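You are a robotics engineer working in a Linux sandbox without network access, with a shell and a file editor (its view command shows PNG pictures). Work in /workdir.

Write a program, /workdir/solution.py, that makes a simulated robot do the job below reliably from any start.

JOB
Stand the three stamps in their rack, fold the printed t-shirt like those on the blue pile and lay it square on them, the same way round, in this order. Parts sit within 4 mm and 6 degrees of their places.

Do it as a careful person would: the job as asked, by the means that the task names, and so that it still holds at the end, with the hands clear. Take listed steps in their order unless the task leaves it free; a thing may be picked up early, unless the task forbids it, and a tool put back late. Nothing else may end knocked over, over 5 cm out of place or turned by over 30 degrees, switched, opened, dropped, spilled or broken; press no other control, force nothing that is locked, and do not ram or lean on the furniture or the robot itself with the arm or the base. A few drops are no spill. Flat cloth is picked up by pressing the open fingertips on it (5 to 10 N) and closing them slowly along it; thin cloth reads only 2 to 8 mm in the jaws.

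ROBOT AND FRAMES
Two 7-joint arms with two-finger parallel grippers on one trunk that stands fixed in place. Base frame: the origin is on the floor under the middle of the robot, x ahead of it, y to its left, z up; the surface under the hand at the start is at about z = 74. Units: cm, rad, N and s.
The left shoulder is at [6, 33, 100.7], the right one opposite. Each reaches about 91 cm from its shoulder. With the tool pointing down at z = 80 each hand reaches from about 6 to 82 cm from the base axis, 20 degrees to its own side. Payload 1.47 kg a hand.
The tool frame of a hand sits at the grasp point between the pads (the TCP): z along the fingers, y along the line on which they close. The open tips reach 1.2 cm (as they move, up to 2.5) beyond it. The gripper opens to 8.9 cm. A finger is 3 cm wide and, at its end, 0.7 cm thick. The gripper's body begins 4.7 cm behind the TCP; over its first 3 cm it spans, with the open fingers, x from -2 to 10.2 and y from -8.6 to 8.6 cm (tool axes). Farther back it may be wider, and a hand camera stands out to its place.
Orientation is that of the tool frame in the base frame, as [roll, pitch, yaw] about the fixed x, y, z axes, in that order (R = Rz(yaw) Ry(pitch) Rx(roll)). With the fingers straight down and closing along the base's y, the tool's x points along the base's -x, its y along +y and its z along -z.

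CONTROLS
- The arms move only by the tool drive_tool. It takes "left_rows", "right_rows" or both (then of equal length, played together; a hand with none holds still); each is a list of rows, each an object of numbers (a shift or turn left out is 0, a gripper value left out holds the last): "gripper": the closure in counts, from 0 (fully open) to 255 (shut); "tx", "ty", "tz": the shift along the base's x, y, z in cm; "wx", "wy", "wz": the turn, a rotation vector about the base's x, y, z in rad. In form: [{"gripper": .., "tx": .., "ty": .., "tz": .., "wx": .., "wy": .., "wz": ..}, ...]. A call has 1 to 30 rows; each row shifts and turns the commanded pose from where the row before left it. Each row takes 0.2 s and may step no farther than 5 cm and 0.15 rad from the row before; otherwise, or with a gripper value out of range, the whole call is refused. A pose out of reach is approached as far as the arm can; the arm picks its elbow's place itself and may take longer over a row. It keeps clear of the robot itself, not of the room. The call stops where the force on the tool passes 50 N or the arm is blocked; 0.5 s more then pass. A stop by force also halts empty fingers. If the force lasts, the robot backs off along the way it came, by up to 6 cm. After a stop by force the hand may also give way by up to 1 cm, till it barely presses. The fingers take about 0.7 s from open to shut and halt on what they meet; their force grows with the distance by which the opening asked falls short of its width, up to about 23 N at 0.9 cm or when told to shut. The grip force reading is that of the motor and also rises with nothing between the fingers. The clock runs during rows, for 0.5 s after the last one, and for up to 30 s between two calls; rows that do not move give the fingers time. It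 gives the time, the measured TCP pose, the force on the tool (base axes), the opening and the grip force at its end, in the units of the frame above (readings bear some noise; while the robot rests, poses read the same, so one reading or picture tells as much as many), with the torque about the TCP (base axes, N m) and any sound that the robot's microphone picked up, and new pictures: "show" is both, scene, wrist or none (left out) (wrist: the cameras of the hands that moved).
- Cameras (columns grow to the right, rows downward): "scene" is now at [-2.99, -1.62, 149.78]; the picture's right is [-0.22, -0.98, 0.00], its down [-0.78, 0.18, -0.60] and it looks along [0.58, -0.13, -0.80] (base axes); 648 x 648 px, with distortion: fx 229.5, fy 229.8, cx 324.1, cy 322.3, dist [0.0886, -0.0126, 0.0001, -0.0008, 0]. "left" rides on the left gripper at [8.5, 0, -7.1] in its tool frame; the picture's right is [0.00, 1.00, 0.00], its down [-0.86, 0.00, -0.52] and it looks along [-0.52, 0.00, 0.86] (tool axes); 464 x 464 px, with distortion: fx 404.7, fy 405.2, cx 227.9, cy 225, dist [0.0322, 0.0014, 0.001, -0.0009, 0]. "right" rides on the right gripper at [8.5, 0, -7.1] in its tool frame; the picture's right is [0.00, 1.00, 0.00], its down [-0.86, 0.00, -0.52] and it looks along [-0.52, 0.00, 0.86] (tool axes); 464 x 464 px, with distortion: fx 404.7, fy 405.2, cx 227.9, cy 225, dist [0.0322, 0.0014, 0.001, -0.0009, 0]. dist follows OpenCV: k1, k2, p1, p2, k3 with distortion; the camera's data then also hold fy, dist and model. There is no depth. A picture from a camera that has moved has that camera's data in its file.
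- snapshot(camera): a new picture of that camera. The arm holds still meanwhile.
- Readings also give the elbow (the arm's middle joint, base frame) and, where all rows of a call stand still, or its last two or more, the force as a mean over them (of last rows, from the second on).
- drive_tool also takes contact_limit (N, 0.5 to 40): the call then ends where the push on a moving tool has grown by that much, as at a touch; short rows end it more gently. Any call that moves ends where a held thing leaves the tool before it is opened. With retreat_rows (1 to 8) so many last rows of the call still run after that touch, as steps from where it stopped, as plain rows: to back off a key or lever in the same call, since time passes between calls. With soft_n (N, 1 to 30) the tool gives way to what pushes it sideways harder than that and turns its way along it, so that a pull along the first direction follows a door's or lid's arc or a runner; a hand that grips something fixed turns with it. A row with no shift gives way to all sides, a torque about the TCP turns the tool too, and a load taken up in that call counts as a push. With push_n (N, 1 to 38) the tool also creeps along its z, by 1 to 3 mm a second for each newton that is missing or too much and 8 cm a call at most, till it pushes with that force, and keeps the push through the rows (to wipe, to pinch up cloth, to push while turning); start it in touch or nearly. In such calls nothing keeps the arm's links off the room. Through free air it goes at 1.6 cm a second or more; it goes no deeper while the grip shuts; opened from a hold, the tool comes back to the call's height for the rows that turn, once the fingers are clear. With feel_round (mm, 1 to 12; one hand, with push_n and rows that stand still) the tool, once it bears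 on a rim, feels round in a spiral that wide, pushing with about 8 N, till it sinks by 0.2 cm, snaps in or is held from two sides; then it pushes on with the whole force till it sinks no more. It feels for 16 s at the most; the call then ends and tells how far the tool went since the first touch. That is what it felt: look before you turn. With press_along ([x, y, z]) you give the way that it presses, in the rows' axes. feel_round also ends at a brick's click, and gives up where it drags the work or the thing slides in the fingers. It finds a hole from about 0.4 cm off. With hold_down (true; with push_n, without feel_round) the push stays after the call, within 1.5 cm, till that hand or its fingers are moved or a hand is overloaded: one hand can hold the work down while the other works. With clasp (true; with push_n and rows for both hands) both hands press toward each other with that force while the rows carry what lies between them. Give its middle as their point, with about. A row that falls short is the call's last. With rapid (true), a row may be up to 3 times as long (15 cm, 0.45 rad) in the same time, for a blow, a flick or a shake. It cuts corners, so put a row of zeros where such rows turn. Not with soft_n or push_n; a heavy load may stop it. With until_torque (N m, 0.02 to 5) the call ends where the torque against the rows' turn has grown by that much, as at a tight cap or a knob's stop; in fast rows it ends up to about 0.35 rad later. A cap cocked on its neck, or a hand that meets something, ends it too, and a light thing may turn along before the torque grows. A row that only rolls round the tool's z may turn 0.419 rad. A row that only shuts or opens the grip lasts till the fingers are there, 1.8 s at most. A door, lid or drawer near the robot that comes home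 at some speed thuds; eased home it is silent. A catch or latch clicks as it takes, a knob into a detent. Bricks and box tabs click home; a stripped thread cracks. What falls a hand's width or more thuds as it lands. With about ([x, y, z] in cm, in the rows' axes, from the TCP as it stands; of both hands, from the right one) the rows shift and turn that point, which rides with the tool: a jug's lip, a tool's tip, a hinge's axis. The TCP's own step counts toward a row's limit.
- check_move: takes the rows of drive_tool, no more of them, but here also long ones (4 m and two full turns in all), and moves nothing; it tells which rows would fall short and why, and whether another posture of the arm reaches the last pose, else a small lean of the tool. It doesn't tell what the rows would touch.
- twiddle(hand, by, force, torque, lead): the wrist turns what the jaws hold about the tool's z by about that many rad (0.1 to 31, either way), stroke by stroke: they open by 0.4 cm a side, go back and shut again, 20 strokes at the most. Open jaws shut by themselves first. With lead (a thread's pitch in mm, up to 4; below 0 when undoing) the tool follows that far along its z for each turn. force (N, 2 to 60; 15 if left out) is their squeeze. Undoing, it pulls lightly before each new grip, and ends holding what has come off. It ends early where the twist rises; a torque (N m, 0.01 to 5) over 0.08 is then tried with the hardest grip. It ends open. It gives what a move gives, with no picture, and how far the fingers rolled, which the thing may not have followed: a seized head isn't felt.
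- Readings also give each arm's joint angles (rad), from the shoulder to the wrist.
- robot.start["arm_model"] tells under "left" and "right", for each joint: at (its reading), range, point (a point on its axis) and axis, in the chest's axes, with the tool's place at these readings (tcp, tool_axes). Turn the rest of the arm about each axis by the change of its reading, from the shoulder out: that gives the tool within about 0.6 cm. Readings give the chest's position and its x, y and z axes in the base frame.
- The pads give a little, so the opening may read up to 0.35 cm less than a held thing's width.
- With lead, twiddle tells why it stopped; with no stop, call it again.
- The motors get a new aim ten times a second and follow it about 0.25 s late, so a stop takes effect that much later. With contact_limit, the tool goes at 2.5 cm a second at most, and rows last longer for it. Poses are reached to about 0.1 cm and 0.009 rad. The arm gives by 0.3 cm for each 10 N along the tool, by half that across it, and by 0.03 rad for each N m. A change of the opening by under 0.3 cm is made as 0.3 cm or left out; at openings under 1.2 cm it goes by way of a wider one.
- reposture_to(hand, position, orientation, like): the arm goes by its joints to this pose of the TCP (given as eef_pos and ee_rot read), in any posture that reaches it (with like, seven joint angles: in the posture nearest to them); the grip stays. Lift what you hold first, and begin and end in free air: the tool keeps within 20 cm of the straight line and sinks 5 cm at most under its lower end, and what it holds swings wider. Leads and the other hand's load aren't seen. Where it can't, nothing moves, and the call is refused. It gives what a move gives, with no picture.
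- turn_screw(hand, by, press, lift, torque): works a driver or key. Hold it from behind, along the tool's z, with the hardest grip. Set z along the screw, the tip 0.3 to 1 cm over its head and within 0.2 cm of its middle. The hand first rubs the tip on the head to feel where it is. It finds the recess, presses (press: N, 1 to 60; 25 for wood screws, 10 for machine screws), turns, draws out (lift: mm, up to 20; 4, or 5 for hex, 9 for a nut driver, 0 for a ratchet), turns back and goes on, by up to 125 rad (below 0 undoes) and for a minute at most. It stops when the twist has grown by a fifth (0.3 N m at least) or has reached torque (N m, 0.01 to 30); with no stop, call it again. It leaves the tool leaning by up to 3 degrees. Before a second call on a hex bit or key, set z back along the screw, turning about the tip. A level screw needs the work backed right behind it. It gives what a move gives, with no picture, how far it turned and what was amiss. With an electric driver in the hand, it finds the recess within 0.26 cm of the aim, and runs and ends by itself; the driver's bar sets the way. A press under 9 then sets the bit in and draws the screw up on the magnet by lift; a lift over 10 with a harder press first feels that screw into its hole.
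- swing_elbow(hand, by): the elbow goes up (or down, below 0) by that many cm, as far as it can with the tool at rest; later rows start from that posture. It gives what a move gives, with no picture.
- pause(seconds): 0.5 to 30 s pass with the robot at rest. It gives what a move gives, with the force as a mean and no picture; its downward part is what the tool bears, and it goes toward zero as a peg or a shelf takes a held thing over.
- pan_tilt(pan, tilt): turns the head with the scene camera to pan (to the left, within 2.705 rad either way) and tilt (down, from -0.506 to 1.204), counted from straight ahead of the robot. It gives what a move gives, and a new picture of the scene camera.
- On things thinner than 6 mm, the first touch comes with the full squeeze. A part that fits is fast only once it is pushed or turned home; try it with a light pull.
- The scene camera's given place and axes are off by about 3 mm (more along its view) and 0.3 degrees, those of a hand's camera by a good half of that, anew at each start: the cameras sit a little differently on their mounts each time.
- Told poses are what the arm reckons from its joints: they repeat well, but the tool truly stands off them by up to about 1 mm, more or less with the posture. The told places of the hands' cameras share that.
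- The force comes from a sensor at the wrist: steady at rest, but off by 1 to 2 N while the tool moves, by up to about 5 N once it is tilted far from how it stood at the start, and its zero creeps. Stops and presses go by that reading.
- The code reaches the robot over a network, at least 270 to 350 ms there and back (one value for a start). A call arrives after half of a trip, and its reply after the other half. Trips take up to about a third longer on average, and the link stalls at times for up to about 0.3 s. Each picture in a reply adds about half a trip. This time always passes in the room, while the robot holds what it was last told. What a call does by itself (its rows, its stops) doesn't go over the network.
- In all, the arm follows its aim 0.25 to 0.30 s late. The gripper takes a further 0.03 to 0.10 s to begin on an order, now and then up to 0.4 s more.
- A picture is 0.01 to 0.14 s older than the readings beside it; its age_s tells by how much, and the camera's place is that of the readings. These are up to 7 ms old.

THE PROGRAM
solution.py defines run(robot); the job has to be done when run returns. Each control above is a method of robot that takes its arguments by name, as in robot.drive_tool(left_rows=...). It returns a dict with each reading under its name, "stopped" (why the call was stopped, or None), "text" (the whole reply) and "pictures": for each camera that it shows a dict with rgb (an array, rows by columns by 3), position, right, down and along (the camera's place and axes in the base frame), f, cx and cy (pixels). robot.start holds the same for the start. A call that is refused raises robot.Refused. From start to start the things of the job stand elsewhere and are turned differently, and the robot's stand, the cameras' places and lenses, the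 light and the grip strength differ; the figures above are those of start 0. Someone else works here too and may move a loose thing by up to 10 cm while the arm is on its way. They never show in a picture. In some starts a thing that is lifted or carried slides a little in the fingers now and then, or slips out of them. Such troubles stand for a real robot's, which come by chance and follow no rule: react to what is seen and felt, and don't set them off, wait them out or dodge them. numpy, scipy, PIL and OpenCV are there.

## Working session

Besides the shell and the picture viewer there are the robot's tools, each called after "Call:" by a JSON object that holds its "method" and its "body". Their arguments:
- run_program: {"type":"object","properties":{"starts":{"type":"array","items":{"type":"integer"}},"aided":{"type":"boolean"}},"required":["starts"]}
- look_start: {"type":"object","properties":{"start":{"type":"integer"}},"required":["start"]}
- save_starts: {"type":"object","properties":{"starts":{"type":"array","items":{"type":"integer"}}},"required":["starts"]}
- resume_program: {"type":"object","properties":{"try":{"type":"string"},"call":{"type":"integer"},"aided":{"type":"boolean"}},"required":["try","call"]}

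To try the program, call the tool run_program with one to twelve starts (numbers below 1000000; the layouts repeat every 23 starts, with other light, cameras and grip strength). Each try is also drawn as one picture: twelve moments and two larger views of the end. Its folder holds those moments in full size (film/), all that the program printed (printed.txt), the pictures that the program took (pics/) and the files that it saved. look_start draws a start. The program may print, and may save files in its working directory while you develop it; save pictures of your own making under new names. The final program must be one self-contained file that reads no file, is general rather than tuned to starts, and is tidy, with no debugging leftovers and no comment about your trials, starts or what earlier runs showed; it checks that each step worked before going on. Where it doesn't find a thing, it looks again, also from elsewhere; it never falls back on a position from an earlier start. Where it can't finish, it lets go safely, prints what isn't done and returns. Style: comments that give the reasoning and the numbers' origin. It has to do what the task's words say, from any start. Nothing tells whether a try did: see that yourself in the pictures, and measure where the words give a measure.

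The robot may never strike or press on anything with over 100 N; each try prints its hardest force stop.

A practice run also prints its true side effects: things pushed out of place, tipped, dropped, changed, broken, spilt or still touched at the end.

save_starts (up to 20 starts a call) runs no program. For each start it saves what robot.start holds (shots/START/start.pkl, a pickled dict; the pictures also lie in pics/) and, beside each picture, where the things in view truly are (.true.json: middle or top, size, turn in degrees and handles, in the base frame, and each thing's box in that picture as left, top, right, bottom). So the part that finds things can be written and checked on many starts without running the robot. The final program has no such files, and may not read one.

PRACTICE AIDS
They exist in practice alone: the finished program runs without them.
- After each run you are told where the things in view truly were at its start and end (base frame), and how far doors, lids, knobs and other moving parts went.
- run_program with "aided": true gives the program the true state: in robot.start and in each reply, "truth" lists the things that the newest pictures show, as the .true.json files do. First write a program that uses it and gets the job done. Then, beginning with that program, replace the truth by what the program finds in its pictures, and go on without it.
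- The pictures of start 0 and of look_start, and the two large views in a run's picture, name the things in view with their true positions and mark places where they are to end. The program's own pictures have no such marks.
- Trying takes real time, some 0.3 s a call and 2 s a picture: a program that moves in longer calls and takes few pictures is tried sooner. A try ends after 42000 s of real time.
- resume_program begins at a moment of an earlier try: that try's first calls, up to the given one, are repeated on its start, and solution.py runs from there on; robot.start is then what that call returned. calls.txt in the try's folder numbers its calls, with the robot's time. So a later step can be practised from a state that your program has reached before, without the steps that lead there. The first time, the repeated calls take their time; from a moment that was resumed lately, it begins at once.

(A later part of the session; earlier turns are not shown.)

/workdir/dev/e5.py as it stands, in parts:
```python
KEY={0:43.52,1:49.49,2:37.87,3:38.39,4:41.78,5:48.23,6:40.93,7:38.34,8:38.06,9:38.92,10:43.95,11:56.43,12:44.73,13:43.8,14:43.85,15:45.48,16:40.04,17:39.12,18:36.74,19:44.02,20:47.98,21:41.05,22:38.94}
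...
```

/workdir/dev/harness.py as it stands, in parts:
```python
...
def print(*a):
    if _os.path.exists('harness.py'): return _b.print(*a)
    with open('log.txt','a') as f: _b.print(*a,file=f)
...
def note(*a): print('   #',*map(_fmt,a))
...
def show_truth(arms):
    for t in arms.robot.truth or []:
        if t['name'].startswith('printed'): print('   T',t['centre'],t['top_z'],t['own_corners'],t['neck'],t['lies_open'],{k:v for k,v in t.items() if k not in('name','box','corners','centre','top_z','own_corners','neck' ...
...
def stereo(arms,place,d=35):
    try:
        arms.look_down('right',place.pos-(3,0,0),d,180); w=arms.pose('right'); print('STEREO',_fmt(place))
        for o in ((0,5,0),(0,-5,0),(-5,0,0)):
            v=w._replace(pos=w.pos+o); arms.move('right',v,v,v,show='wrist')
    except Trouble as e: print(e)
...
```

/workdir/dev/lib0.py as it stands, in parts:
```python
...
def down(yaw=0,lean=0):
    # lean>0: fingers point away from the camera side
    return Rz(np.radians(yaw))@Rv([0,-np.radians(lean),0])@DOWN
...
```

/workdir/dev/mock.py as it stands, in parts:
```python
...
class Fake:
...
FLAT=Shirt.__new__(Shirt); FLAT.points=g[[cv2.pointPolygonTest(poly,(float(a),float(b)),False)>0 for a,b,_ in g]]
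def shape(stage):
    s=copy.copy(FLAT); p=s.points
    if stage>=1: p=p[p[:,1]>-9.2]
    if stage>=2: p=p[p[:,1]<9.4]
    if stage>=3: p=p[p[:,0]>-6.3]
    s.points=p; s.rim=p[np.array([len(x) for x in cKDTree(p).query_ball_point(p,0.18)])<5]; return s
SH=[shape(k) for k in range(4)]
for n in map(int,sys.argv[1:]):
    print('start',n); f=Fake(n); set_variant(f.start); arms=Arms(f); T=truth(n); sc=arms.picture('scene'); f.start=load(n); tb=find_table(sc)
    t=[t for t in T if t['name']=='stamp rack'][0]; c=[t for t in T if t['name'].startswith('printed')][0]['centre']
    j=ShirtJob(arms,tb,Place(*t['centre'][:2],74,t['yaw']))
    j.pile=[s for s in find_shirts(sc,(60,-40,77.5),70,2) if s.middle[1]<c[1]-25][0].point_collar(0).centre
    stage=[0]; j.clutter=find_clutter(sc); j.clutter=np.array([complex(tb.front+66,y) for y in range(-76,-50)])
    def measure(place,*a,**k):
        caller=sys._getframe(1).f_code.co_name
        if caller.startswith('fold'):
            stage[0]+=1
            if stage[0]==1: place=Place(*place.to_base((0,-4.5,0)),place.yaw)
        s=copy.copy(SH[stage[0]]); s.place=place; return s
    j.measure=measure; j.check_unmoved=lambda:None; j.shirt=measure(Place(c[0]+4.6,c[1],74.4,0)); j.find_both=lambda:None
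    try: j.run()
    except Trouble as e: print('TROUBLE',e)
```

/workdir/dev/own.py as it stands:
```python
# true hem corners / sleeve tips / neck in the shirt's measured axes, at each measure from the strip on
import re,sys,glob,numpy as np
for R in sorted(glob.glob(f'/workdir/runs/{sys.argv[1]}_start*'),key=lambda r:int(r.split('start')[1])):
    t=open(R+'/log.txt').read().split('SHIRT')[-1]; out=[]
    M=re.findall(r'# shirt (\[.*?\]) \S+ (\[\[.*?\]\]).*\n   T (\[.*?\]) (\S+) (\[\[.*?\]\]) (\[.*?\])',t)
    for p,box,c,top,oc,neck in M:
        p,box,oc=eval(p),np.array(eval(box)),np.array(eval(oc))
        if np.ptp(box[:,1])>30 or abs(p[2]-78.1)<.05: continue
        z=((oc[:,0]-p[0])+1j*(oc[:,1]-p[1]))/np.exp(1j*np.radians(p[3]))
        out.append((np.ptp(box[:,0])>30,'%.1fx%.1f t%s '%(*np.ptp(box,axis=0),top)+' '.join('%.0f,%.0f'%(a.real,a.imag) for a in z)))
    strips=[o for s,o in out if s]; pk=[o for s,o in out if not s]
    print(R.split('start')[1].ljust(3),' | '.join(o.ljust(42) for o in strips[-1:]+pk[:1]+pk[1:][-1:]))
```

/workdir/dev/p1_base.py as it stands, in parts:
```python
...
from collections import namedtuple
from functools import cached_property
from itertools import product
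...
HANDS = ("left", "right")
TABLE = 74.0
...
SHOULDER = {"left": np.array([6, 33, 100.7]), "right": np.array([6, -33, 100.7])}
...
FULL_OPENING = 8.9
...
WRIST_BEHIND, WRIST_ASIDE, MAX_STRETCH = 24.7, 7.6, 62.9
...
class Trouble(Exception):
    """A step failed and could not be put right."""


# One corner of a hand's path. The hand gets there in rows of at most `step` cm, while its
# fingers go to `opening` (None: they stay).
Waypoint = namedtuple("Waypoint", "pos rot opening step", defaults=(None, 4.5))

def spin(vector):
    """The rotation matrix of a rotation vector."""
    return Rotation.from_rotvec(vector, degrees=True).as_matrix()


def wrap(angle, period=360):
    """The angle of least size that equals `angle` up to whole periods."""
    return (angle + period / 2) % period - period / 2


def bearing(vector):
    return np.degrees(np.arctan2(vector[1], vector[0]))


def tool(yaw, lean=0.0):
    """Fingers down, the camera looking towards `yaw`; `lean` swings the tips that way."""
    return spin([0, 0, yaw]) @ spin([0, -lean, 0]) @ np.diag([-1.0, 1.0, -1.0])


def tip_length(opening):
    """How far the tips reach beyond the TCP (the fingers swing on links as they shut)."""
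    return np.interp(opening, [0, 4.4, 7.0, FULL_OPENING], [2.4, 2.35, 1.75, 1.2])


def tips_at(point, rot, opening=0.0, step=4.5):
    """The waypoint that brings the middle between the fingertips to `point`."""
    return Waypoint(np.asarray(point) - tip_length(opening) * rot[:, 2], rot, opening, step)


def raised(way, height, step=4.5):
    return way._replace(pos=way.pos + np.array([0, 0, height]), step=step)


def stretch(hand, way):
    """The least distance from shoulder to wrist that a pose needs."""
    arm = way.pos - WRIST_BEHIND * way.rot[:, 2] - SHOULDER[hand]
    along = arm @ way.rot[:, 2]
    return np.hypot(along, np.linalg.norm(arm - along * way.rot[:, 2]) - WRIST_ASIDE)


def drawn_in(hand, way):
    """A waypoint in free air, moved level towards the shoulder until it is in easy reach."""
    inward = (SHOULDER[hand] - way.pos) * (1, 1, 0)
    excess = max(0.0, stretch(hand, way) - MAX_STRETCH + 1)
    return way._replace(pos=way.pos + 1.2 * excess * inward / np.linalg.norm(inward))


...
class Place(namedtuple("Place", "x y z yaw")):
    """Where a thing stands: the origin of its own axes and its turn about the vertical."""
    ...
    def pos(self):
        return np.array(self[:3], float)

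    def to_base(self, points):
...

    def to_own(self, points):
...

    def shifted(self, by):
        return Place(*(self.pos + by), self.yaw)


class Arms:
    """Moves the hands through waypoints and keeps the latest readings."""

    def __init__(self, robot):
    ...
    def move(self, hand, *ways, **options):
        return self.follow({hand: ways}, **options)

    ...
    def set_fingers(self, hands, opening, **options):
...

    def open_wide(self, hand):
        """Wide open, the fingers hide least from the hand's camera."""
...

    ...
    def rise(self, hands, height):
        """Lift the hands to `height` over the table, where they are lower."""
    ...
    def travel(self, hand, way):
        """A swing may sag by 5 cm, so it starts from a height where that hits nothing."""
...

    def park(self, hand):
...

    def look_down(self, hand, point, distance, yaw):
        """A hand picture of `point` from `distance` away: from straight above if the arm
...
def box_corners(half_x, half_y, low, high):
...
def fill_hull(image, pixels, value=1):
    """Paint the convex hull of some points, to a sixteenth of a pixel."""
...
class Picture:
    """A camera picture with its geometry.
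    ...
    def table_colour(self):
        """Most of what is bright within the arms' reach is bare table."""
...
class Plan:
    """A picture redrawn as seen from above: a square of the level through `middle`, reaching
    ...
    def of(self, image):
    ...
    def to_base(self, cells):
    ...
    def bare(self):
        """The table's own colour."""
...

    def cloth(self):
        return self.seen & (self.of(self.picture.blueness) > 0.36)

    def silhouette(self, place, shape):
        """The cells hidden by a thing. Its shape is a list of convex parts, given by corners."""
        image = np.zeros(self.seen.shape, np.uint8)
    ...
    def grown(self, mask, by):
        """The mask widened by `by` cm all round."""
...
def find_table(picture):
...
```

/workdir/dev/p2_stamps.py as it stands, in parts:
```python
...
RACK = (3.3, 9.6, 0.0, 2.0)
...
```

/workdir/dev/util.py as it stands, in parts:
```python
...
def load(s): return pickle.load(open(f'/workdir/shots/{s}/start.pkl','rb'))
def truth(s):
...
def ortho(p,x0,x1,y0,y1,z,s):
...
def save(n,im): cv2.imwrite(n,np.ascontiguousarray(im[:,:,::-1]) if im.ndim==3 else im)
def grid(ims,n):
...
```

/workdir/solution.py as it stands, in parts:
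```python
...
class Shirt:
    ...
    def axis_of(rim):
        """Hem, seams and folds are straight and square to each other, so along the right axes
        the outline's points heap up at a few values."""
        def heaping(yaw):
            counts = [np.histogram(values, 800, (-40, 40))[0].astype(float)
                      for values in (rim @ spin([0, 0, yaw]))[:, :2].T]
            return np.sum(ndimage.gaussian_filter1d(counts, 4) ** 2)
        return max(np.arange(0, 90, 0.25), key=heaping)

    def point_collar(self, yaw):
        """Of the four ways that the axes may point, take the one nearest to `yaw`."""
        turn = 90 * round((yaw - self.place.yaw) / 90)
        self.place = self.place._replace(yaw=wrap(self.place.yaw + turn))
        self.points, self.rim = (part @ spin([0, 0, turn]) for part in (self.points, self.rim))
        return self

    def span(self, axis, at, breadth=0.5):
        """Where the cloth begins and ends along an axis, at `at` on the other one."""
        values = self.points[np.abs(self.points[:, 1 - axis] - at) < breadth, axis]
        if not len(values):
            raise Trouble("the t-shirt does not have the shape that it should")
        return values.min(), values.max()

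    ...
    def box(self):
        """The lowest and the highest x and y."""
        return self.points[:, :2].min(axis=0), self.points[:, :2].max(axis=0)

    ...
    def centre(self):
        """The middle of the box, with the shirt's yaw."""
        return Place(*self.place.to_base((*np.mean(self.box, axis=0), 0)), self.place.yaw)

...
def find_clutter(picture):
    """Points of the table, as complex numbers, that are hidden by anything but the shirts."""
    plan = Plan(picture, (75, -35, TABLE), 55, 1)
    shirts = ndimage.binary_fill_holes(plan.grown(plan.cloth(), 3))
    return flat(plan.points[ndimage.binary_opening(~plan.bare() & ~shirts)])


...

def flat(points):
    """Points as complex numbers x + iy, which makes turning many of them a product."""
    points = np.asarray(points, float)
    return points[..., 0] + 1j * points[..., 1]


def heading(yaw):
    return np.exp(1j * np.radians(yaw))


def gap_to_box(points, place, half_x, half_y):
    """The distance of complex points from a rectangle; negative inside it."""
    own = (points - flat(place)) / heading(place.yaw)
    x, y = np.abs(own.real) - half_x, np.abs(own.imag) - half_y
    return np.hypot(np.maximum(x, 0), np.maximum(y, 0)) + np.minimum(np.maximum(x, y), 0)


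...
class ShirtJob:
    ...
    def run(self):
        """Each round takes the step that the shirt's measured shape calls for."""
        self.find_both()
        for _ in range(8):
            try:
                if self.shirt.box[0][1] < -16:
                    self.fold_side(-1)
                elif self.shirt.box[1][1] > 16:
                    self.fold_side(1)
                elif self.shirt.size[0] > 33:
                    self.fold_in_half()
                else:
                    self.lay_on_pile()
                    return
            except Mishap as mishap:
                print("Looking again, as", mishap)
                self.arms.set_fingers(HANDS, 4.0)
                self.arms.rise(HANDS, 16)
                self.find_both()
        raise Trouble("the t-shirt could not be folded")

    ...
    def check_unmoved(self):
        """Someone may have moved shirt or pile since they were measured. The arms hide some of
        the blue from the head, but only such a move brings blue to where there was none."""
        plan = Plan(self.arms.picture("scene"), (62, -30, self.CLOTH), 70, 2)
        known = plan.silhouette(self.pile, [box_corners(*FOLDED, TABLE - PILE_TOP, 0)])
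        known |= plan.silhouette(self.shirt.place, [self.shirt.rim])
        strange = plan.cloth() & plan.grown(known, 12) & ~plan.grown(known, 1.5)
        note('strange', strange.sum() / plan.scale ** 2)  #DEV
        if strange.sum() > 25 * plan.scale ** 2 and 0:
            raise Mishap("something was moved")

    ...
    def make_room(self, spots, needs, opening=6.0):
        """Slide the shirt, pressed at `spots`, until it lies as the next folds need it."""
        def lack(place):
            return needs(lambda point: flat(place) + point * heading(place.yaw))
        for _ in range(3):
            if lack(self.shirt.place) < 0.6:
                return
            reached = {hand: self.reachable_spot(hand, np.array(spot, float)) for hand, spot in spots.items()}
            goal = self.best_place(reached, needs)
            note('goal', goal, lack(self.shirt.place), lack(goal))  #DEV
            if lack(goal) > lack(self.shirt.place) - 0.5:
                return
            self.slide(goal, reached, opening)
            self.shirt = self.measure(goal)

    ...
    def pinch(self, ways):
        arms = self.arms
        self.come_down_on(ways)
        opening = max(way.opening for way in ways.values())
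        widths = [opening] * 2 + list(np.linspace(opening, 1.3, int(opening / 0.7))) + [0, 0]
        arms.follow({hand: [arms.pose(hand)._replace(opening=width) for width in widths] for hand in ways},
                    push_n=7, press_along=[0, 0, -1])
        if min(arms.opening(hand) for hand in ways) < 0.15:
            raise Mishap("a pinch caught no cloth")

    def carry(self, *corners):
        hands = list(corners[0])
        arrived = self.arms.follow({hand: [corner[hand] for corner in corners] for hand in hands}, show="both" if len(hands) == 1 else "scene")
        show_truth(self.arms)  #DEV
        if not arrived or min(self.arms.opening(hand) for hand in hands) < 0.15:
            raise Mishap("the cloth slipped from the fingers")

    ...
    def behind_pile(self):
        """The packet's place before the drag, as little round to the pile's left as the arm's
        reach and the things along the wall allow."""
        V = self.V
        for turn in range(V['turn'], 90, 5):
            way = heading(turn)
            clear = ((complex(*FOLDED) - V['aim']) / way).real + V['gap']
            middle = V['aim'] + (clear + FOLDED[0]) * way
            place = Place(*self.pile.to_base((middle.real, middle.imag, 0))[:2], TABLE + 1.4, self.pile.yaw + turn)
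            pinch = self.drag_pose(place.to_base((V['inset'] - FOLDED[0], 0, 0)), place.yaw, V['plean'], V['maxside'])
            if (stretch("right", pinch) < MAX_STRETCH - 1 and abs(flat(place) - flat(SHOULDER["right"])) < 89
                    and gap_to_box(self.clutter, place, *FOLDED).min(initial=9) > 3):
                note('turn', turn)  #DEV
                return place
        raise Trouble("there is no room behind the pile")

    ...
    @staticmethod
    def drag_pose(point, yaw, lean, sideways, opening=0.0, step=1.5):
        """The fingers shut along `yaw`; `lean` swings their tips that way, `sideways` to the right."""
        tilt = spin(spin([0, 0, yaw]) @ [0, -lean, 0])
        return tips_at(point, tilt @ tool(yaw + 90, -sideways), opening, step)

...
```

```bash
cd /workdir/dev; cat > sleeves.py <<'E'
# sleeve tips and hem corners (y, from the fold edge they belong to) after each fold
import re,sys,glob,numpy as np
for R in sorted(glob.glob(f'/workdir/runs/{sys.argv[1]}_start*'),key=lambda r:int(r.split('start')[1])):
    t=open(R+'/log.txt').read().split('SHIRT')[-1]; st={}
    M=re.findall(r'# shirt (\[.*?\]) \S+ (\[\[.*?\]\]) \S+ (\[\[.*?\]\]).*\n   T (\[.*?\]) (\S+) (\[\[.*?\]\]) (\[.*?\])',t)
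    for p,box,sp,c,top,oc,neck in M:
        p,box,oc,sp=eval(p),np.array(eval(box)),np.array(eval(oc)),eval(sp); L,W=np.ptp(box,axis=0)
        if W>42 or abs(p[2]-78.1)<.05: continue
        z=((oc[:,0]-p[0])+1j*(oc[:,1]-p[1]))/np.exp(1j*np.radians(p[3]))
        k='one' if W>28 else 'strip' if L>30 else 'packet' if p[2]<79 else 'final'
        s='R%4.1f/%.1f'%(z[2].imag,oc[2,2]-(74 if p[2]<79 else 78.1))
        if k!='one': s+=' L%4.1f'%z[3].imag
        s+=' h%4.1f'%z[1].imag+(',%.1f w%.1f'%(z[0].imag,W) if k!='one' else ' e%.1f,%.1f'%(sp[0][0],sp[3][0]))
        st.setdefault(k,s)
    print(R.split('start')[1].ljust(3),' | '.join(st.values()))
E
python sleeves.py 016; echo; python sleeves.py 015 | cut -c1-105; sed -n '/^HALF/,/^PACKET/p' ../runs/016_start19/log.txt | grep -v "right $" | cut -c1-200 | sed 's/ e\[[^]]*\] j\[[^]]*\]//g' | sed -n '7,16p'
```

```text
0   R 3.5/0.1 h-2.6 e-8.3,-8.5 | R 1.8/0.1 L-4.5 h-3.9,4.8 w18.4 | R-1.7/0.6 L-3.8 h-6.1,3.9 w20.2 | R-2.0/0.6 L-4.4 h-6.3,3.4 w19.9
2   R 4.1/0.6 h-3.1 e-8.8,-8.6 | R 2.4/0.1 L-4.3 h-4.6,2.9 w19.2 | R-2.5/1.2 L-4.2 h-5.9,3.4 w20.2 | R-2.5/0.6 L-4.8 h-6.1,3.5 w19.8
3   R 4.2/0.5 h-3.0 e-8.4,-8.3 | R 2.8/0.1 L-3.8 h-3.5,3.1 w17.9 | R 0.1/0.5 L-2.8 h-2.9,4.7 w18.9 | R 0.8/0.5 L-2.5 h-1.8,5.2 w18.9
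7   R 5.0/0.6 h-3.6 e-8.5,-8.8 | R 4.9/0.1 L-5.9 h-4.4,2.9 w18.6 | R 1.7/1.3 L-4.2 h-4.8,3.9 w20.6 | R 1.4/0.6 L-4.5 h-4.6,4.5 w20.9
11  R 5.3/0.1 h-2.8 e-8.6,-8.5 | R 5.3/0.1 L-5.6 h-3.4,3.7 w18.2 | R 4.4/0.9 L-4.3 h-4.4,4.9 w19.3 | R 4.5/1.0 L-4.2 h-4.7,4.5 w19.6
12  R 1.9/0.1 h-2.7 e-8.2,-8.2 | R 2.1/0.1 L-5.3 h-2.6,3.4 w18.2 | R-2.6/1.0 L-3.0 h-3.3,4.1 w18.6 | R-2.0/0.9 L-2.8 h-2.5,4.4 w18.5
13  R 4.4/0.6 h-3.1 e-8.8,-8.9 | R 3.0/0.1 L-4.4 h-4.7,3.0 w19.2 | R-0.7/0.7 L-5.1 h-5.9,3.8 w20.4 | R-0.4/0.6 L-5.1 h-4.9,3.6 w20.6
14  R 4.7/0.8 h-2.6 e-8.1,-8.1 | R 4.5/0.1 L-5.3 h-3.1,2.9 w18.0 | R-1.1/0.6 L-4.3 h-4.2,3.6 w18.8 | R-0.6/0.6 L-4.2 h-3.5,3.8 w18.8
17  R 2.5/0.1 h-2.5 e-8.6,-8.5 | R 0.3/0.1 L-3.8 h-3.6,3.5 w18.2 | R-3.5/0.9 L-3.8 h-4.6,5.1 w19.6 | R-4.3/0.8 L-4.9 h-5.4,4.0 w19.2
19  R 0.7/0.1 h-2.5 e-8.3,-8.5 | R 1.7/0.1 L-4.7 h-3.0,3.7 w18.8 | R-2.9/0.7 L-2.1 h-5.8,3.6 w22.6 | R-4.2/0.8 L-2.7 h-7.7,2.4 w22.9
20  R 2.8/0.1 h-2.7 e-8.4,-8.1 | R 2.0/0.1 L-4.8 h-3.4,3.6 w18.5 | R-0.7/0.5 L-3.1 h-5.6,5.0 w19.8 | R-0.9/0.5 L-3.2 h-6.0,4.9 w19.6
22  R 2.0/0.1 h-1.6 e-7.9,-8.1 | R 1.1/0.1 L-5.9 h-2.2,3.3 w18.5 | R-2.4/0.8 L-4.1 h-3.6,3.3 w18.9 | R-2.4/0.9 L-4.1 h-3.0,3.0 w19.5

0   R 3.2/0.1 h-3.0 e-8.5,-8.2 | R 1.5/0.1 L-4.9 h-3.9,5.5 w19.6 | R-4.6/2.3 L-3.6 h-4.2,7.1 w21.3 | R-4.
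1   R 4.0/0.7 h-3.7 e-8.9,-8.8 | R 3.2/0.1 L-4.4 h-4.4,4.2 w19.2 | R 1.4/0.5 L-3.2 h-4.8,4.9 w20.1 | R 2.
2   R 5.7/0.1 h-4.0 e-9.2,-9.1 | R 4.3/0.1 L-4.9 h-4.8,3.1 w19.3 | R-0.6/0.7 L-4.6 h-5.6,2.6 w20.9 | R-1.
3   R 4.2/0.1 h-3.4 e-8.8,-8.6 | R 2.1/0.1 L-5.1 h-4.2,6.1 w20.3 | R-0.6/0.5 L-3.3 h-5.2,6.8 w20.8 | R-8.
4   R 5.4/0.1 h-2.6 e-8.2,-8.2 | R 4.0/0.1 L-4.5 h-4.4,3.5 w19.0 | R 1.4/0.6 L-4.2 h-4.1,3.4 w19.6 | R 0.
5   R 1.9/0.2 h-3.5 e-8.9,-8.5 | R 0.5/0.1 L-5.3 h-5.3,5.0 w20.0 | R-5.0/1.0 L-3.4 h-5.3,5.5 w20.7 | R-5.
6   R 4.1/0.1 h-2.7 e-8.6,-8.8 | R 3.0/0.1 L-2.7 h-3.8,5.0 w19.6 | R-3.1/0.5 L-2.9 h-4.9,7.8 w21.0 | R-7.
8   R 6.1/0.1 h-2.8 e-8.1,-8.1 | R 6.6/0.1 L-3.7 h-6.5,3.6 w20.3 | R 4.1/0.7 L-3.4 h-4.7,7.0 w20.8 | R 5.
10  R 4.2/0.1 h-3.7 e-8.8,-8.9 | R 2.3/0.1 L-4.6 h-5.3,3.2 w19.5 | R-1.8/0.6 L-4.8 h-6.0,2.5 w19.5 | R-1.
12  R 3.9/0.1 h-2.7 e-8.1,-8.0 | R 2.9/0.1 L-5.2 h-3.2,4.1 w18.8 | R-1.7/1.0 L-1.9 h-4.2,2.8 w19.7 | R-2.
15  R 1.8/0.1 h-2.3 e-8.0,-8.1 | R 1.5/0.1 L-5.1 h-4.4,5.5 w18.8 | R-0.2/0.5 L-2.4 h-3.4,6.7 w20.0 | R 0.
16  R 4.0/0.1 h-3.5 e-9.0,-8.8 | R 2.4/0.1 L-3.0 h-5.6,4.0 w19.0 | R-2.1/0.5 L-3.1 h-6.8,3.7 w20.4 | R-1.
   # strange 0.0
@130 [368|2703] drive l:[62.84, -1.94, 76.92] F[-0.1, -0.8, 7.3] w0.76 r:[61.58, -15.46, 76.99] F[0.0, -0.1, 7.0] w0.84 e[26, -24, 121] j[0.5, 0.6,
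@131 [372|2843] drive l:[75.35, -2.88, 93.34] F[0.3, -0.5, 0.3] w0.72 r:[74.01, -16.73, 93.44] F[0.2, 0.7, -1.0] w0.84 e[24, -25, 123] j[0.5, 0.6,
   T [76.0, -10.0, 82.7] 93.3 [[71.7, -5.8, 74.2], [72.6, -13.2, 74.2], [75.5, -11.9, 76.5], [75.9, -10.6, 75.4]] [82.1, -10.3, 74.2] 0.18 {}
@132 [377|2946] drive l:[50.53, -0.58, 78.72] F[0.5, -0.4, 0.2] w0.72 r:[49.09, -14.43, 78.6] F[0.4, 0.6, -0.4] w0.84 e[15, -26, 128] j[0.9, 0.2, 
   T [58.7, -8.4, 75.4] 78.5 [[67.5, -5.1, 74.8], [66.2, -14.4, 75.2], [64.3, -11.3, 74.8], [65.3, -10.6, 74.8]] [70.5, -8.7, 74.2] 0.3 {}
@133 [380|2988] drive l:[47.85, 5.45, 91.94] F[-0.4, -0.7, 0.4] w2.81 r:[45.48, -19.95, 92.08] F[0.0, 0.1, 0.0] w2.85 e[8, -35, 130] j[0.9, -0.1, -
   T [58.4, -8.4, 75.3] 77.9 [[67.4, -5.2, 74.8], [66.0, -14.5, 75.1], [64.1, -11.4, 74.7], [65.1, -10.7, 74.7]] [70.4, -8.9, 74.2] 0.32 {}
@134 [386|2995] repos l:[36.06, 36.03, 115.94] F[-0.4, -0.6, 0.3] w2.81 
@135 [388|2997] drive r:[45.48, -19.95, 92.08] F[0.1, 0.0, 0.0] w8.89 
```

```bash
cd /workdir/dev; sed -n '/^NAMES/,/^}/p' ../runs/014_start0/solution.py | cut -c1-78; python own.py 014 | cut -c1-92; sed -n '/def fold_in_half/,/stereo(self.arms, self.shirt.centre)/p' ../runs/014_start0/solution.py | grep -n "end =\|carry" | cut -c1-200
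```

```text
NAMES='pinch top1 top2 mid end taper | H back flat hinset hpinch hlean hlow ap
VAR={
 0:(3.5,17,15.5,10,0,.7,     17,12,9,3,4,30,1.8,0,      1.2,5,7,0,0,.8,.3,1,2.
 1:(3.5,17,17,11,0,.7,       17,15,10,3,4,0,1.8,.5,     1.2,5,9,0,0,.8,.3,3,2.
 13:(4.5,16,16,10,0,1.2,     16,12,10,3,5,45,1.2,.5,    1.2,5,7,20,0,.8,.3,3,2
 10:(4.5,17,15,10,1,.7,      18.5,12,6,3,4,45,1.2,0,    1.2,5,9,30,0,.8,.3,1,2
 14:(3.5,18,16,11,1,1.2,     17,8,6,3,4,30,1.2,1,       1.2,5,11,0,0,.8,.4,1,2
 11:(4.5,18,17,11,1,.7,      17,10,9,2.2,4,30,1.2,.5,   1.2,5,7,20,10,.8,.1,3,
 17:(3.5,17,16,9,2,.7,       16,14,12,2.2,5,0,1.2,0,    1.2,5,11,40,0,.8,.4,3,
 15:(4,16,15,10,0,0,         17,12,9,4,4,30,1.2,1,      2.2,5,9,15,0,.8,.3,1,2
 16:(4,17,16,12,0,1.2,       15.5,12,10,3,6.5,30,1.2,.5, .3,4,9,15,0,.3,.3,1,2
 19:(4,17,18,12,2,.7,        18,8,6,3,3,15,1.2,.5,      1.2,5,6,30,-25,.8,.3,1
 20:(3,18,16,10,-.5,1.2,     17,15,12,3,3,50,1.0,0,     1.6,7,8,15,0,1.2,.3,3,
 7:(4,17,16,11,3,.7,         19.5,15,6,3,4,30,1.2,.5,   .8,3.5,8,40,20,.3,.2,3
}
0   43.9x19.2 t76.1 -27,3 -27,-5 6,5 6,-4      | 22.7x20.5 t77.4 10,4 11,-5 9,-2 9,-1       
1   43.8x19.3 t76.5 -27,4 -27,-4 5,2 6,-4      | 24.0x20.2 t77.3 10,6 10,-5 8,-2 7,-3       
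7   43.6x21.4 t76.3 -28,5 -27,-7 6,1 7,-5      | 23.3x24.3 t78.0 11,4 9,-9 10,-5 8,-2       
10  43.6x19.8 t76.2 -27,4 -27,-5 6,2 7,-4      | 23.6x20.3 t77.5 10,4 9,-7 8,-4 7,-1        
11  43.4x19.7 t76.5 -28,4 -27,-7 6,1 7,-5      | 23.3x20.1 t77.7 9,5 9,-7 9,-2 9,0          
13  43.8x19.6 t76.2 -27,3 -27,-6 6,5 7,-6      | 23.0x20.0 t77.5 10,4 6,-7 8,2 8,-4         
14  43.5x19.0 t76.7 -27,3 -27,-5 6,1 7,-5      | 23.6x20.1 t78.0 9,3 4,-6 7,-4 8,-4         
15  44.2x20.8 t76.1 -28,5 -28,-6 6,2 7,-3      | 22.3x24.0 t77.9 10,6 10,-6 9,-1 9,0        
16  43.5x18.6 t76.9 -27,5 -27,-5 6,3 6,-3      | 23.3x19.7 t77.6 10,4 10,-6 9,-2 7,-3       
17  31.6x22.4 t81.9 23,-4 12,-9 -1,-7 12,-10   | 24.1x20.9 t77.6 10,8 9,-6 8,-3 8,-4        
19  43.9x19.4 t76.2 -27,4 -28,-4 6,2 7,-5      | 23.3x22.0 t78.0 11,6 6,-5 8,-3 10,0        
20  43.8x17.9 t77.4 -27,2 -28,-5 5,4 8,-2      | 23.1x22.8 t78.2 11,8 6,-4 11,-1 11,-2      
22:        end = back - V['flat'] - 16
23:        self.carry(ways(0, 2, step=1), ways(0.4 * back, 0.6 * H), ways(back, H))
24:        self.carry(ways(end + 16, H - 1), ways(end + 9, 10.5, lean / 2), ways(end + 3, 4.5, lean), ways(end, low, lean, step=1.2, apart=apart))
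25:        self.carry(ways(end, low + 0.3, lean, 2.8, apart=apart), ways(end - 1.5, 2.8, lean, 2.8, 1, apart), ways(end - 1.5 - 3 * np.tan(np.radians(lean)), 6.5, lean, 2.8, apart=apart),
```

```bash
cd /workdir/dev; python - <<'E'
from util import *
exec(open('p1_base.py').read())
ims=[]
for n in range(23):
    d=load(n)['pictures']['scene']; P=Picture(d,Picture(d).table_colour()); plan=Plan(P,(62,-30,74.4),60,2)
    b=plan.of(P.blueness); l=plan.of(P.light); l-=np.median(l[plan.bare()])
    c=[t for t in truth(n) if t['name'].startswith('printed')][0]['centre']
    inside=(abs(plan.points[...,0]-c[0]+17)<5)&(abs(plan.points[...,1]-c[1])<14)&(b>.5)
    white=(l>0.0)&(b>.15)
    print(n,'cloth %.2f %.2f l %.2f'%(*np.percentile(b[inside],(5,50)),np.percentile(l[inside],95)),'white %.2f %.2f'%tuple(np.percentile(b[white],(50,98))),end=' | ' if n%2==0 else '\n')
    if n in (1,7,15,20,22,0):
        im=ortho(d,2,122,-90,30,74.4,2); m=lambda k:k[1:,1:].T[::-1,::-1]
        im[m(b>.36)]=(255,0,0); im[m((b>.36)&(l<-.45))]=(255,255,0); im[m(b>.55)]=(0,255,0); ims.append(im)
save('a.png',grid(ims,6))
E
```

```text
0 cloth 0.75 0.78 l -0.59 white 0.22 0.31 | 1 cloth 0.78 0.79 l -0.59 white 0.24 0.41
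2 cloth 0.75 0.76 l -0.61 white 0.23 0.30 | 3 cloth 0.76 0.77 l -0.61 white 0.24 0.28
4 cloth 0.71 0.76 l -0.63 white 0.23 0.37 | 5 cloth 0.75 0.77 l -0.64 white 0.23 0.29
6 cloth 0.74 0.76 l -0.62 white 0.23 0.35 | 7 cloth 0.73 0.76 l -0.58 white 0.23 0.32
8 cloth 0.78 0.80 l -0.62 white 0.24 0.31 | 9 cloth 0.75 0.77 l -0.60 white 0.23 0.25
10 cloth 0.77 0.80 l -0.60 white 0.22 0.24 | 11 cloth 0.71 0.75 l -0.66 white 0.21 0.31
12 cloth 0.72 0.75 l -0.65 white 0.23 0.35 | 13 cloth 0.71 0.74 l -0.61 white 0.22 0.36
14 cloth 0.71 0.74 l -0.66 white 0.22 0.30 | 15 cloth 0.76 0.78 l -0.60 white 0.23 0.39
16 cloth 0.73 0.77 l -0.63 white 0.21 0.26 | 17 cloth 0.76 0.78 l -0.62 white 0.23 0.32
18 cloth 0.74 0.77 l -0.60 white 0.23 0.30 | 19 cloth 0.72 0.74 l -0.65 white 0.22 0.30
20 cloth 0.72 0.79 l -0.60 white 0.24 0.39 | 21 cloth 0.70 0.75 l -0.64 white 0.21 0.34
22 cloth 0.75 0.77 l -0.59 white 0.23 0.37 | 
```

View /workdir/dev/a.png

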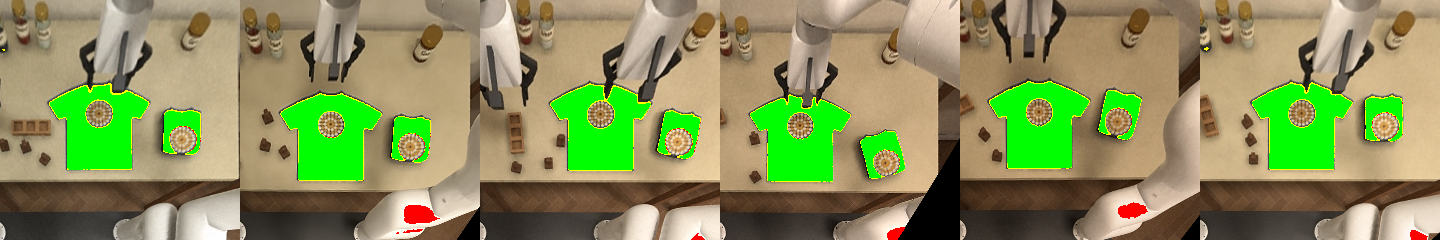

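```bash
cd /workdir/dev; cp p4_fold.py p4_v016.py; cp p3_see.py p3_v016.py
python - <<'E'
s=open('p1_base.py').read()
s=s.replace('''    def cloth(self):
        return self.seen & (self.of(self.picture.blueness) > 0.36)
''','''    def cloth(self):
        """The lit white arms are as blue as the cloth's blurred edge, but never fully blue."""
        blue = self.seen * self.of(self.picture.blueness)
        return (blue > 0.36) & ndimage.binary_dilation(blue > 0.55, iterations=self.scale + 1)
''')
s=s.replace('''def tool(yaw, lean=0.0):''','''def flat(points):
    """Points as complex numbers x + iy, which makes turning many of them a product."""
    points = np.asarray(points, float)
    return points[..., 0] + 1j * points[..., 1]


def heading(yaw):
    return np.exp(1j * np.radians(yaw))


def tool(yaw, lean=0.0):''')
s=s.replace('''    def shifted(self, by):
        return Place(*(self.pos + by), self.yaw)
''','''    def shifted(self, by):
        return Place(*(self.pos + by), self.yaw)

    def at(self, x, y, z, turn=0.0):
        """The place at its own x and y, on the level z."""
        return Place(*self.to_base((x, y, 0))[:2], z, self.yaw + turn)
''')
open('p1_base.py','w').write(s)
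E
cat > p3_see.py <<'E'


# ----------------------------------------------------------------------- seeing shirts

# Sizes as hand pictures from above show them. A shirt's own origin is the middle of its print,
# with x towards the collar. Lying flat it reaches from -28 to 16.5 that way, its body is 33
# wide, and its sleeves begin at x = 0 and span 50.
PRINT_RADIUS = 6.6
HEM, COLLAR = -28.0, 16.5
FOLDED = (11.45, 9.45)  # half the length and width of the shirts on the pile
PRINT_OFFSET = -3.8  # of a folded shirt's print from its middle
PILE_TOP = TABLE + 4.1
CLOTH = TABLE + 0.4  # the top of the flat shirt


class Shirt:
    """A shirt's outline, folded or not, in its own axes."""

    def __init__(self, plan, shape, print_middle):
        self.area = shape.sum() / plan.scale ** 2
        points, rim = plan.points[shape], plan.points[shape & ~ndimage.binary_erosion(shape)]
        self.place = Place(*print_middle, self.axis_of(rim - print_middle))
        self.points, self.rim = self.place.to_own(points), self.place.to_own(rim)
        # The print lies in the collar's half of the length, but in the other once that is folded.
        self.point_collar(bearing(print_middle - points.mean(axis=0)) + 180 * self.is_packet)

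    @staticmethod
    def axis_of(rim):
        """Hem, seams and folds are straight and square to each other, so along the right axes
        the outline's points heap up at a few values."""
        def heaping(yaw):
            counts = [np.histogram(values, 800, (-40, 40))[0].astype(float)
                      for values in (rim @ spin([0, 0, yaw]))[:, :2].T]
            return np.sum(ndimage.gaussian_filter1d(counts, 4) ** 2)
        return max(np.arange(0, 90, 0.25), key=heaping)

    def point_collar(self, yaw):
        """Of the four ways that the axes may point, take the one nearest to `yaw`."""
        turn = 90 * round((yaw - self.place.yaw) / 90)
        self.place = self.place._replace(yaw=wrap(self.place.yaw + turn))
        self.points, self.rim = (part @ spin([0, 0, turn]) for part in (self.points, self.rim))
        return self

    def span(self, axis, at, breadth=0.5):
        """Where the cloth begins and ends along an axis, at `at` on the other one."""
        values = self.points[np.abs(self.points[:, 1 - axis] - at) < breadth, axis]
        if not len(values):
            raise Mishap("the t-shirt does not have the shape that it should")
        return values.min(), values.max()

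    @property
    def box(self):
        """The lowest and the highest x and y."""
        return self.points[:, :2].min(axis=0), self.points[:, :2].max(axis=0)

    @property
    def centre(self):
        """The middle of the box, with the shirt's yaw."""
        return self.place.at(*np.mean(self.box, axis=0), self.place.z)

    @property
    def size(self):
        return self.box[1] - self.box[0]

    @property
    def is_packet(self):
        """Folded both ways. Before its last fold it is still 35 cm long."""
        return self.size.max() < 29


def find_print(plan, area):
    """The middle of the print-sized disc within `area` that holds least blue, or None."""
    dots = area & plan.seen & ~plan.cloth()
    density = ndimage.gaussian_filter(dots.astype(float), PRINT_RADIUS / 2 * plan.scale)
    if density.max() < 0.45:  # the dots cover three quarters of the print
        return None
    middle = plan.points[np.unravel_index(density.argmax(), density.shape)]
    for _ in range(3):
        disc = np.linalg.norm(plan.points - middle, axis=-1) < PRINT_RADIUS + 1
        middle = plan.points[disc & dots].mean(axis=0)
    return middle


def hull_of(mask):
    hull = np.zeros(mask.shape, np.uint8)
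    if mask.any():
        fill_hull(hull, np.argwhere(mask)[:, ::-1])
    return hull > 0


def find_shirts(plan):
    """The blue shapes with a print on them."""
    labels, count = ndimage.label(ndimage.binary_opening(plan.cloth()))
    shirts = []
    for shape in (labels == label for label in range(1, count + 1)):
        if shape.sum() < 150 * plan.scale ** 2:  # half the blue of a folded shirt
            continue
        # On a folded shirt the print reaches the fold, so it is no hole in the blue.
        hull = hull_of(shape)
        middle = find_print(plan, hull)
        if middle is not None:
            disc = np.linalg.norm(plan.points - middle, axis=-1) < PRINT_RADIUS + 1
            shirts.append(Shirt(plan, ndimage.binary_fill_holes(shape | disc & hull), middle))
    return shirts


def find_clutter(picture):
    """Points of the table, as complex numbers, that are hidden by anything but the shirts."""
    plan = Plan(picture, (75, -35, TABLE), 55, 1)
    shirts = ndimage.binary_fill_holes(plan.grown(plan.cloth(), 3))
    return flat(plan.points[ndimage.binary_opening(~plan.bare() & ~shirts)])


def gap_to_box(points, place, half_x, half_y):
    """The distance of complex points from a rectangle; negative inside it."""
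    own = (points - flat(place)) / heading(place.yaw)
    x, y = np.abs(own.real) - half_x, np.abs(own.imag) - half_y
    return np.hypot(np.maximum(x, 0), np.maximum(y, 0)) + np.minimum(np.maximum(x, y), 0)
E
cat > p4_fold.py <<'E'


# ----------------------------------------------------------------- finding room to fold

PIVOT = -5.0  # the middle of the shirt's weight, along its x
HALF_LINE = COLLAR - 23.3  # the last fold, 4 mm of which go into its bend
REACH = 69.5  # the level distance from a shoulder at which upright fingers reach the table


class Room(namedtuple("Room", "table rack pile")):
    """Plans where the shirt should lie for a fold. Its `needs` methods tell by how much a
    place falls short; their `at` takes a complex point from the shirt's axes to the base frame."""

    def side_fold_needs(self, at):
        """The left hand takes the hem and the right one the shoulder, with 18 cm between the
        left hand and the right arm. The first fold moves the second one's line by 2 cm."""
        left, right = (flat(SHOULDER[hand]) for hand in HANDS)
        lacks = [self.table.front + 2 - at(HEM + 1 - 12.5j).real]
        for line in (-12j, 7j):
            hem, shoulder = at(HEM + 3 + line), at(COLLAR - 5.5 + line)
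            aside = ((hem - right) / (shoulder - right)).imag * abs(shoulder - right)
            lacks += [abs(hem - left) - REACH, abs(shoulder - right) - REACH + 1, 18 - aside]
        return np.maximum(lacks, 0).sum(axis=0)

    def half_fold_needs(self, at):
        """The hands stand side by side with their cameras outward, which their wrists allow
        up to 62 degrees off the arms' lines. The fold may end 3 cm over the table's edge."""
        along, end = at(1) - at(0), HALF_LINE - 25
        lacks = [abs(at(HALF_LINE + 6.5j) - flat(SHOULDER["left"])) - REACH + 1,
                 np.abs(np.angle(along, deg=True)) - 65]
        for hand, side in zip(HANDS, (1, -1)):
            lacks.append(self.table.front - 3 - at(end + FOLDED[1] * 1j * side).real)
            for x in (end, HALF_LINE):
                outward = at(x + 6.5j * side) - flat(SHOULDER[hand])
                lacks.append(0.2 * (side * np.angle(along / outward, deg=True) - 62))
        return np.maximum(lacks, 0).sum(axis=0)

    @staticmethod
    def lack(place, needs):
        return needs(lambda point: flat(place) + point * heading(place.yaw))

    def gap_to_others(self, points):
        """The lower shirt of the pile sticks out a little."""
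        return np.minimum(gap_to_box(points, self.rack, *RACK[:2]),
                          gap_to_box(points, self.pile, *FOLDED) - 0.5)

    def best_place(self, shirt, spots, needs):
        """The place that meets the needs after the shortest slide on which the cloth touches
        nothing, and the hands that press on its `spots` stay in reach and on the table."""
        start = shirt.place
        moves = np.array(list(product(range(-14, 12), range(-10, 22), range(-60, 61, 5))), float)
        pivot = flat(start) + PIVOT * heading(start.yaw)

        def at(points, share=1.0):
            turned = np.multiply.outer(points - PIVOT, heading(start.yaw + share * moves[:, 2]))
            return pivot + share * flat(moves) + turned

        # The shirt may end a centimetre off, so the needs must be met with that to spare.
        lack = np.mean([needs(lambda point: at(point) + error) for error in (1, 1j, -1, -1j)], 0)
        cost = 15 * lack + 0.6 * np.abs(flat(moves)) + 0.25 * np.abs(moves[:, 2])
        best = np.argsort(cost)[:4000]
        moves, cost = moves[best], cost[best]
        sparse = np.unique(np.round(flat(shirt.rim) / 2.5), return_index=True)[1]
        corners = cv2.convexHull(shirt.rim[:, :2].astype(np.float32))[:, 0]
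        outline = np.r_[flat(shirt.rim[sparse]), flat(corners)]
        worst = 0
        for share in np.linspace(0.2, 1, 7):
            cloth = at(outline, share)
            faults = [2 - self.gap_to_others(cloth).min(axis=0),
                      self.table.front - 6 - cloth.real.min(axis=0)]
            for hand, spot in spots.items():
                tips = at(flat(spot), share)
                faults += [abs(tips - flat(SHOULDER[hand])) - REACH - 0.5,
                           self.table.front + 5 - tips.real, 9 - self.gap_to_others(tips)]
            worst = np.maximum(worst, faults)
        best = np.argmin(cost + 30 * worst.sum(axis=0))
        note('move', moves[best], worst[:, best])  #DEV
        origin = at(0)[best]
        return Place(origin.real, origin.imag, start.z, start.yaw + moves[best, 2])


# ----------------------------------------------------------------------------- folding

def ridge_pose(point, yaw, side, lean=0.0, sideways=0.0, opening=0.0, step=2.2):
    """The pose for a ridge across `yaw`: the fingers shut along it, with the camera on their
    left (`side` 1) or right (-1). `lean` swings the tips towards `yaw`, `sideways` towards
    the camera, which lowers one corner of the tips."""
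    tilt = spin(spin([0, 0, yaw]) @ [0, -lean, 0])
    way = tips_at(point, tilt @ tool(yaw - 90 * side, -sideways), opening)
    return raised(way, 1.2 * np.sin(np.radians(sideways)), step)


def first_in_reach(hand, ways):
    """The first of some poses that the arm reaches, or else the nearest."""
    return min(ways, key=lambda way: max(stretch(hand, way), MAX_STRETCH))


class Drag:
    """The right hand's way from the packet's fold to the pile's.

    The packet follows the hand like a trailer. For a sheet that is pulled at one end, the
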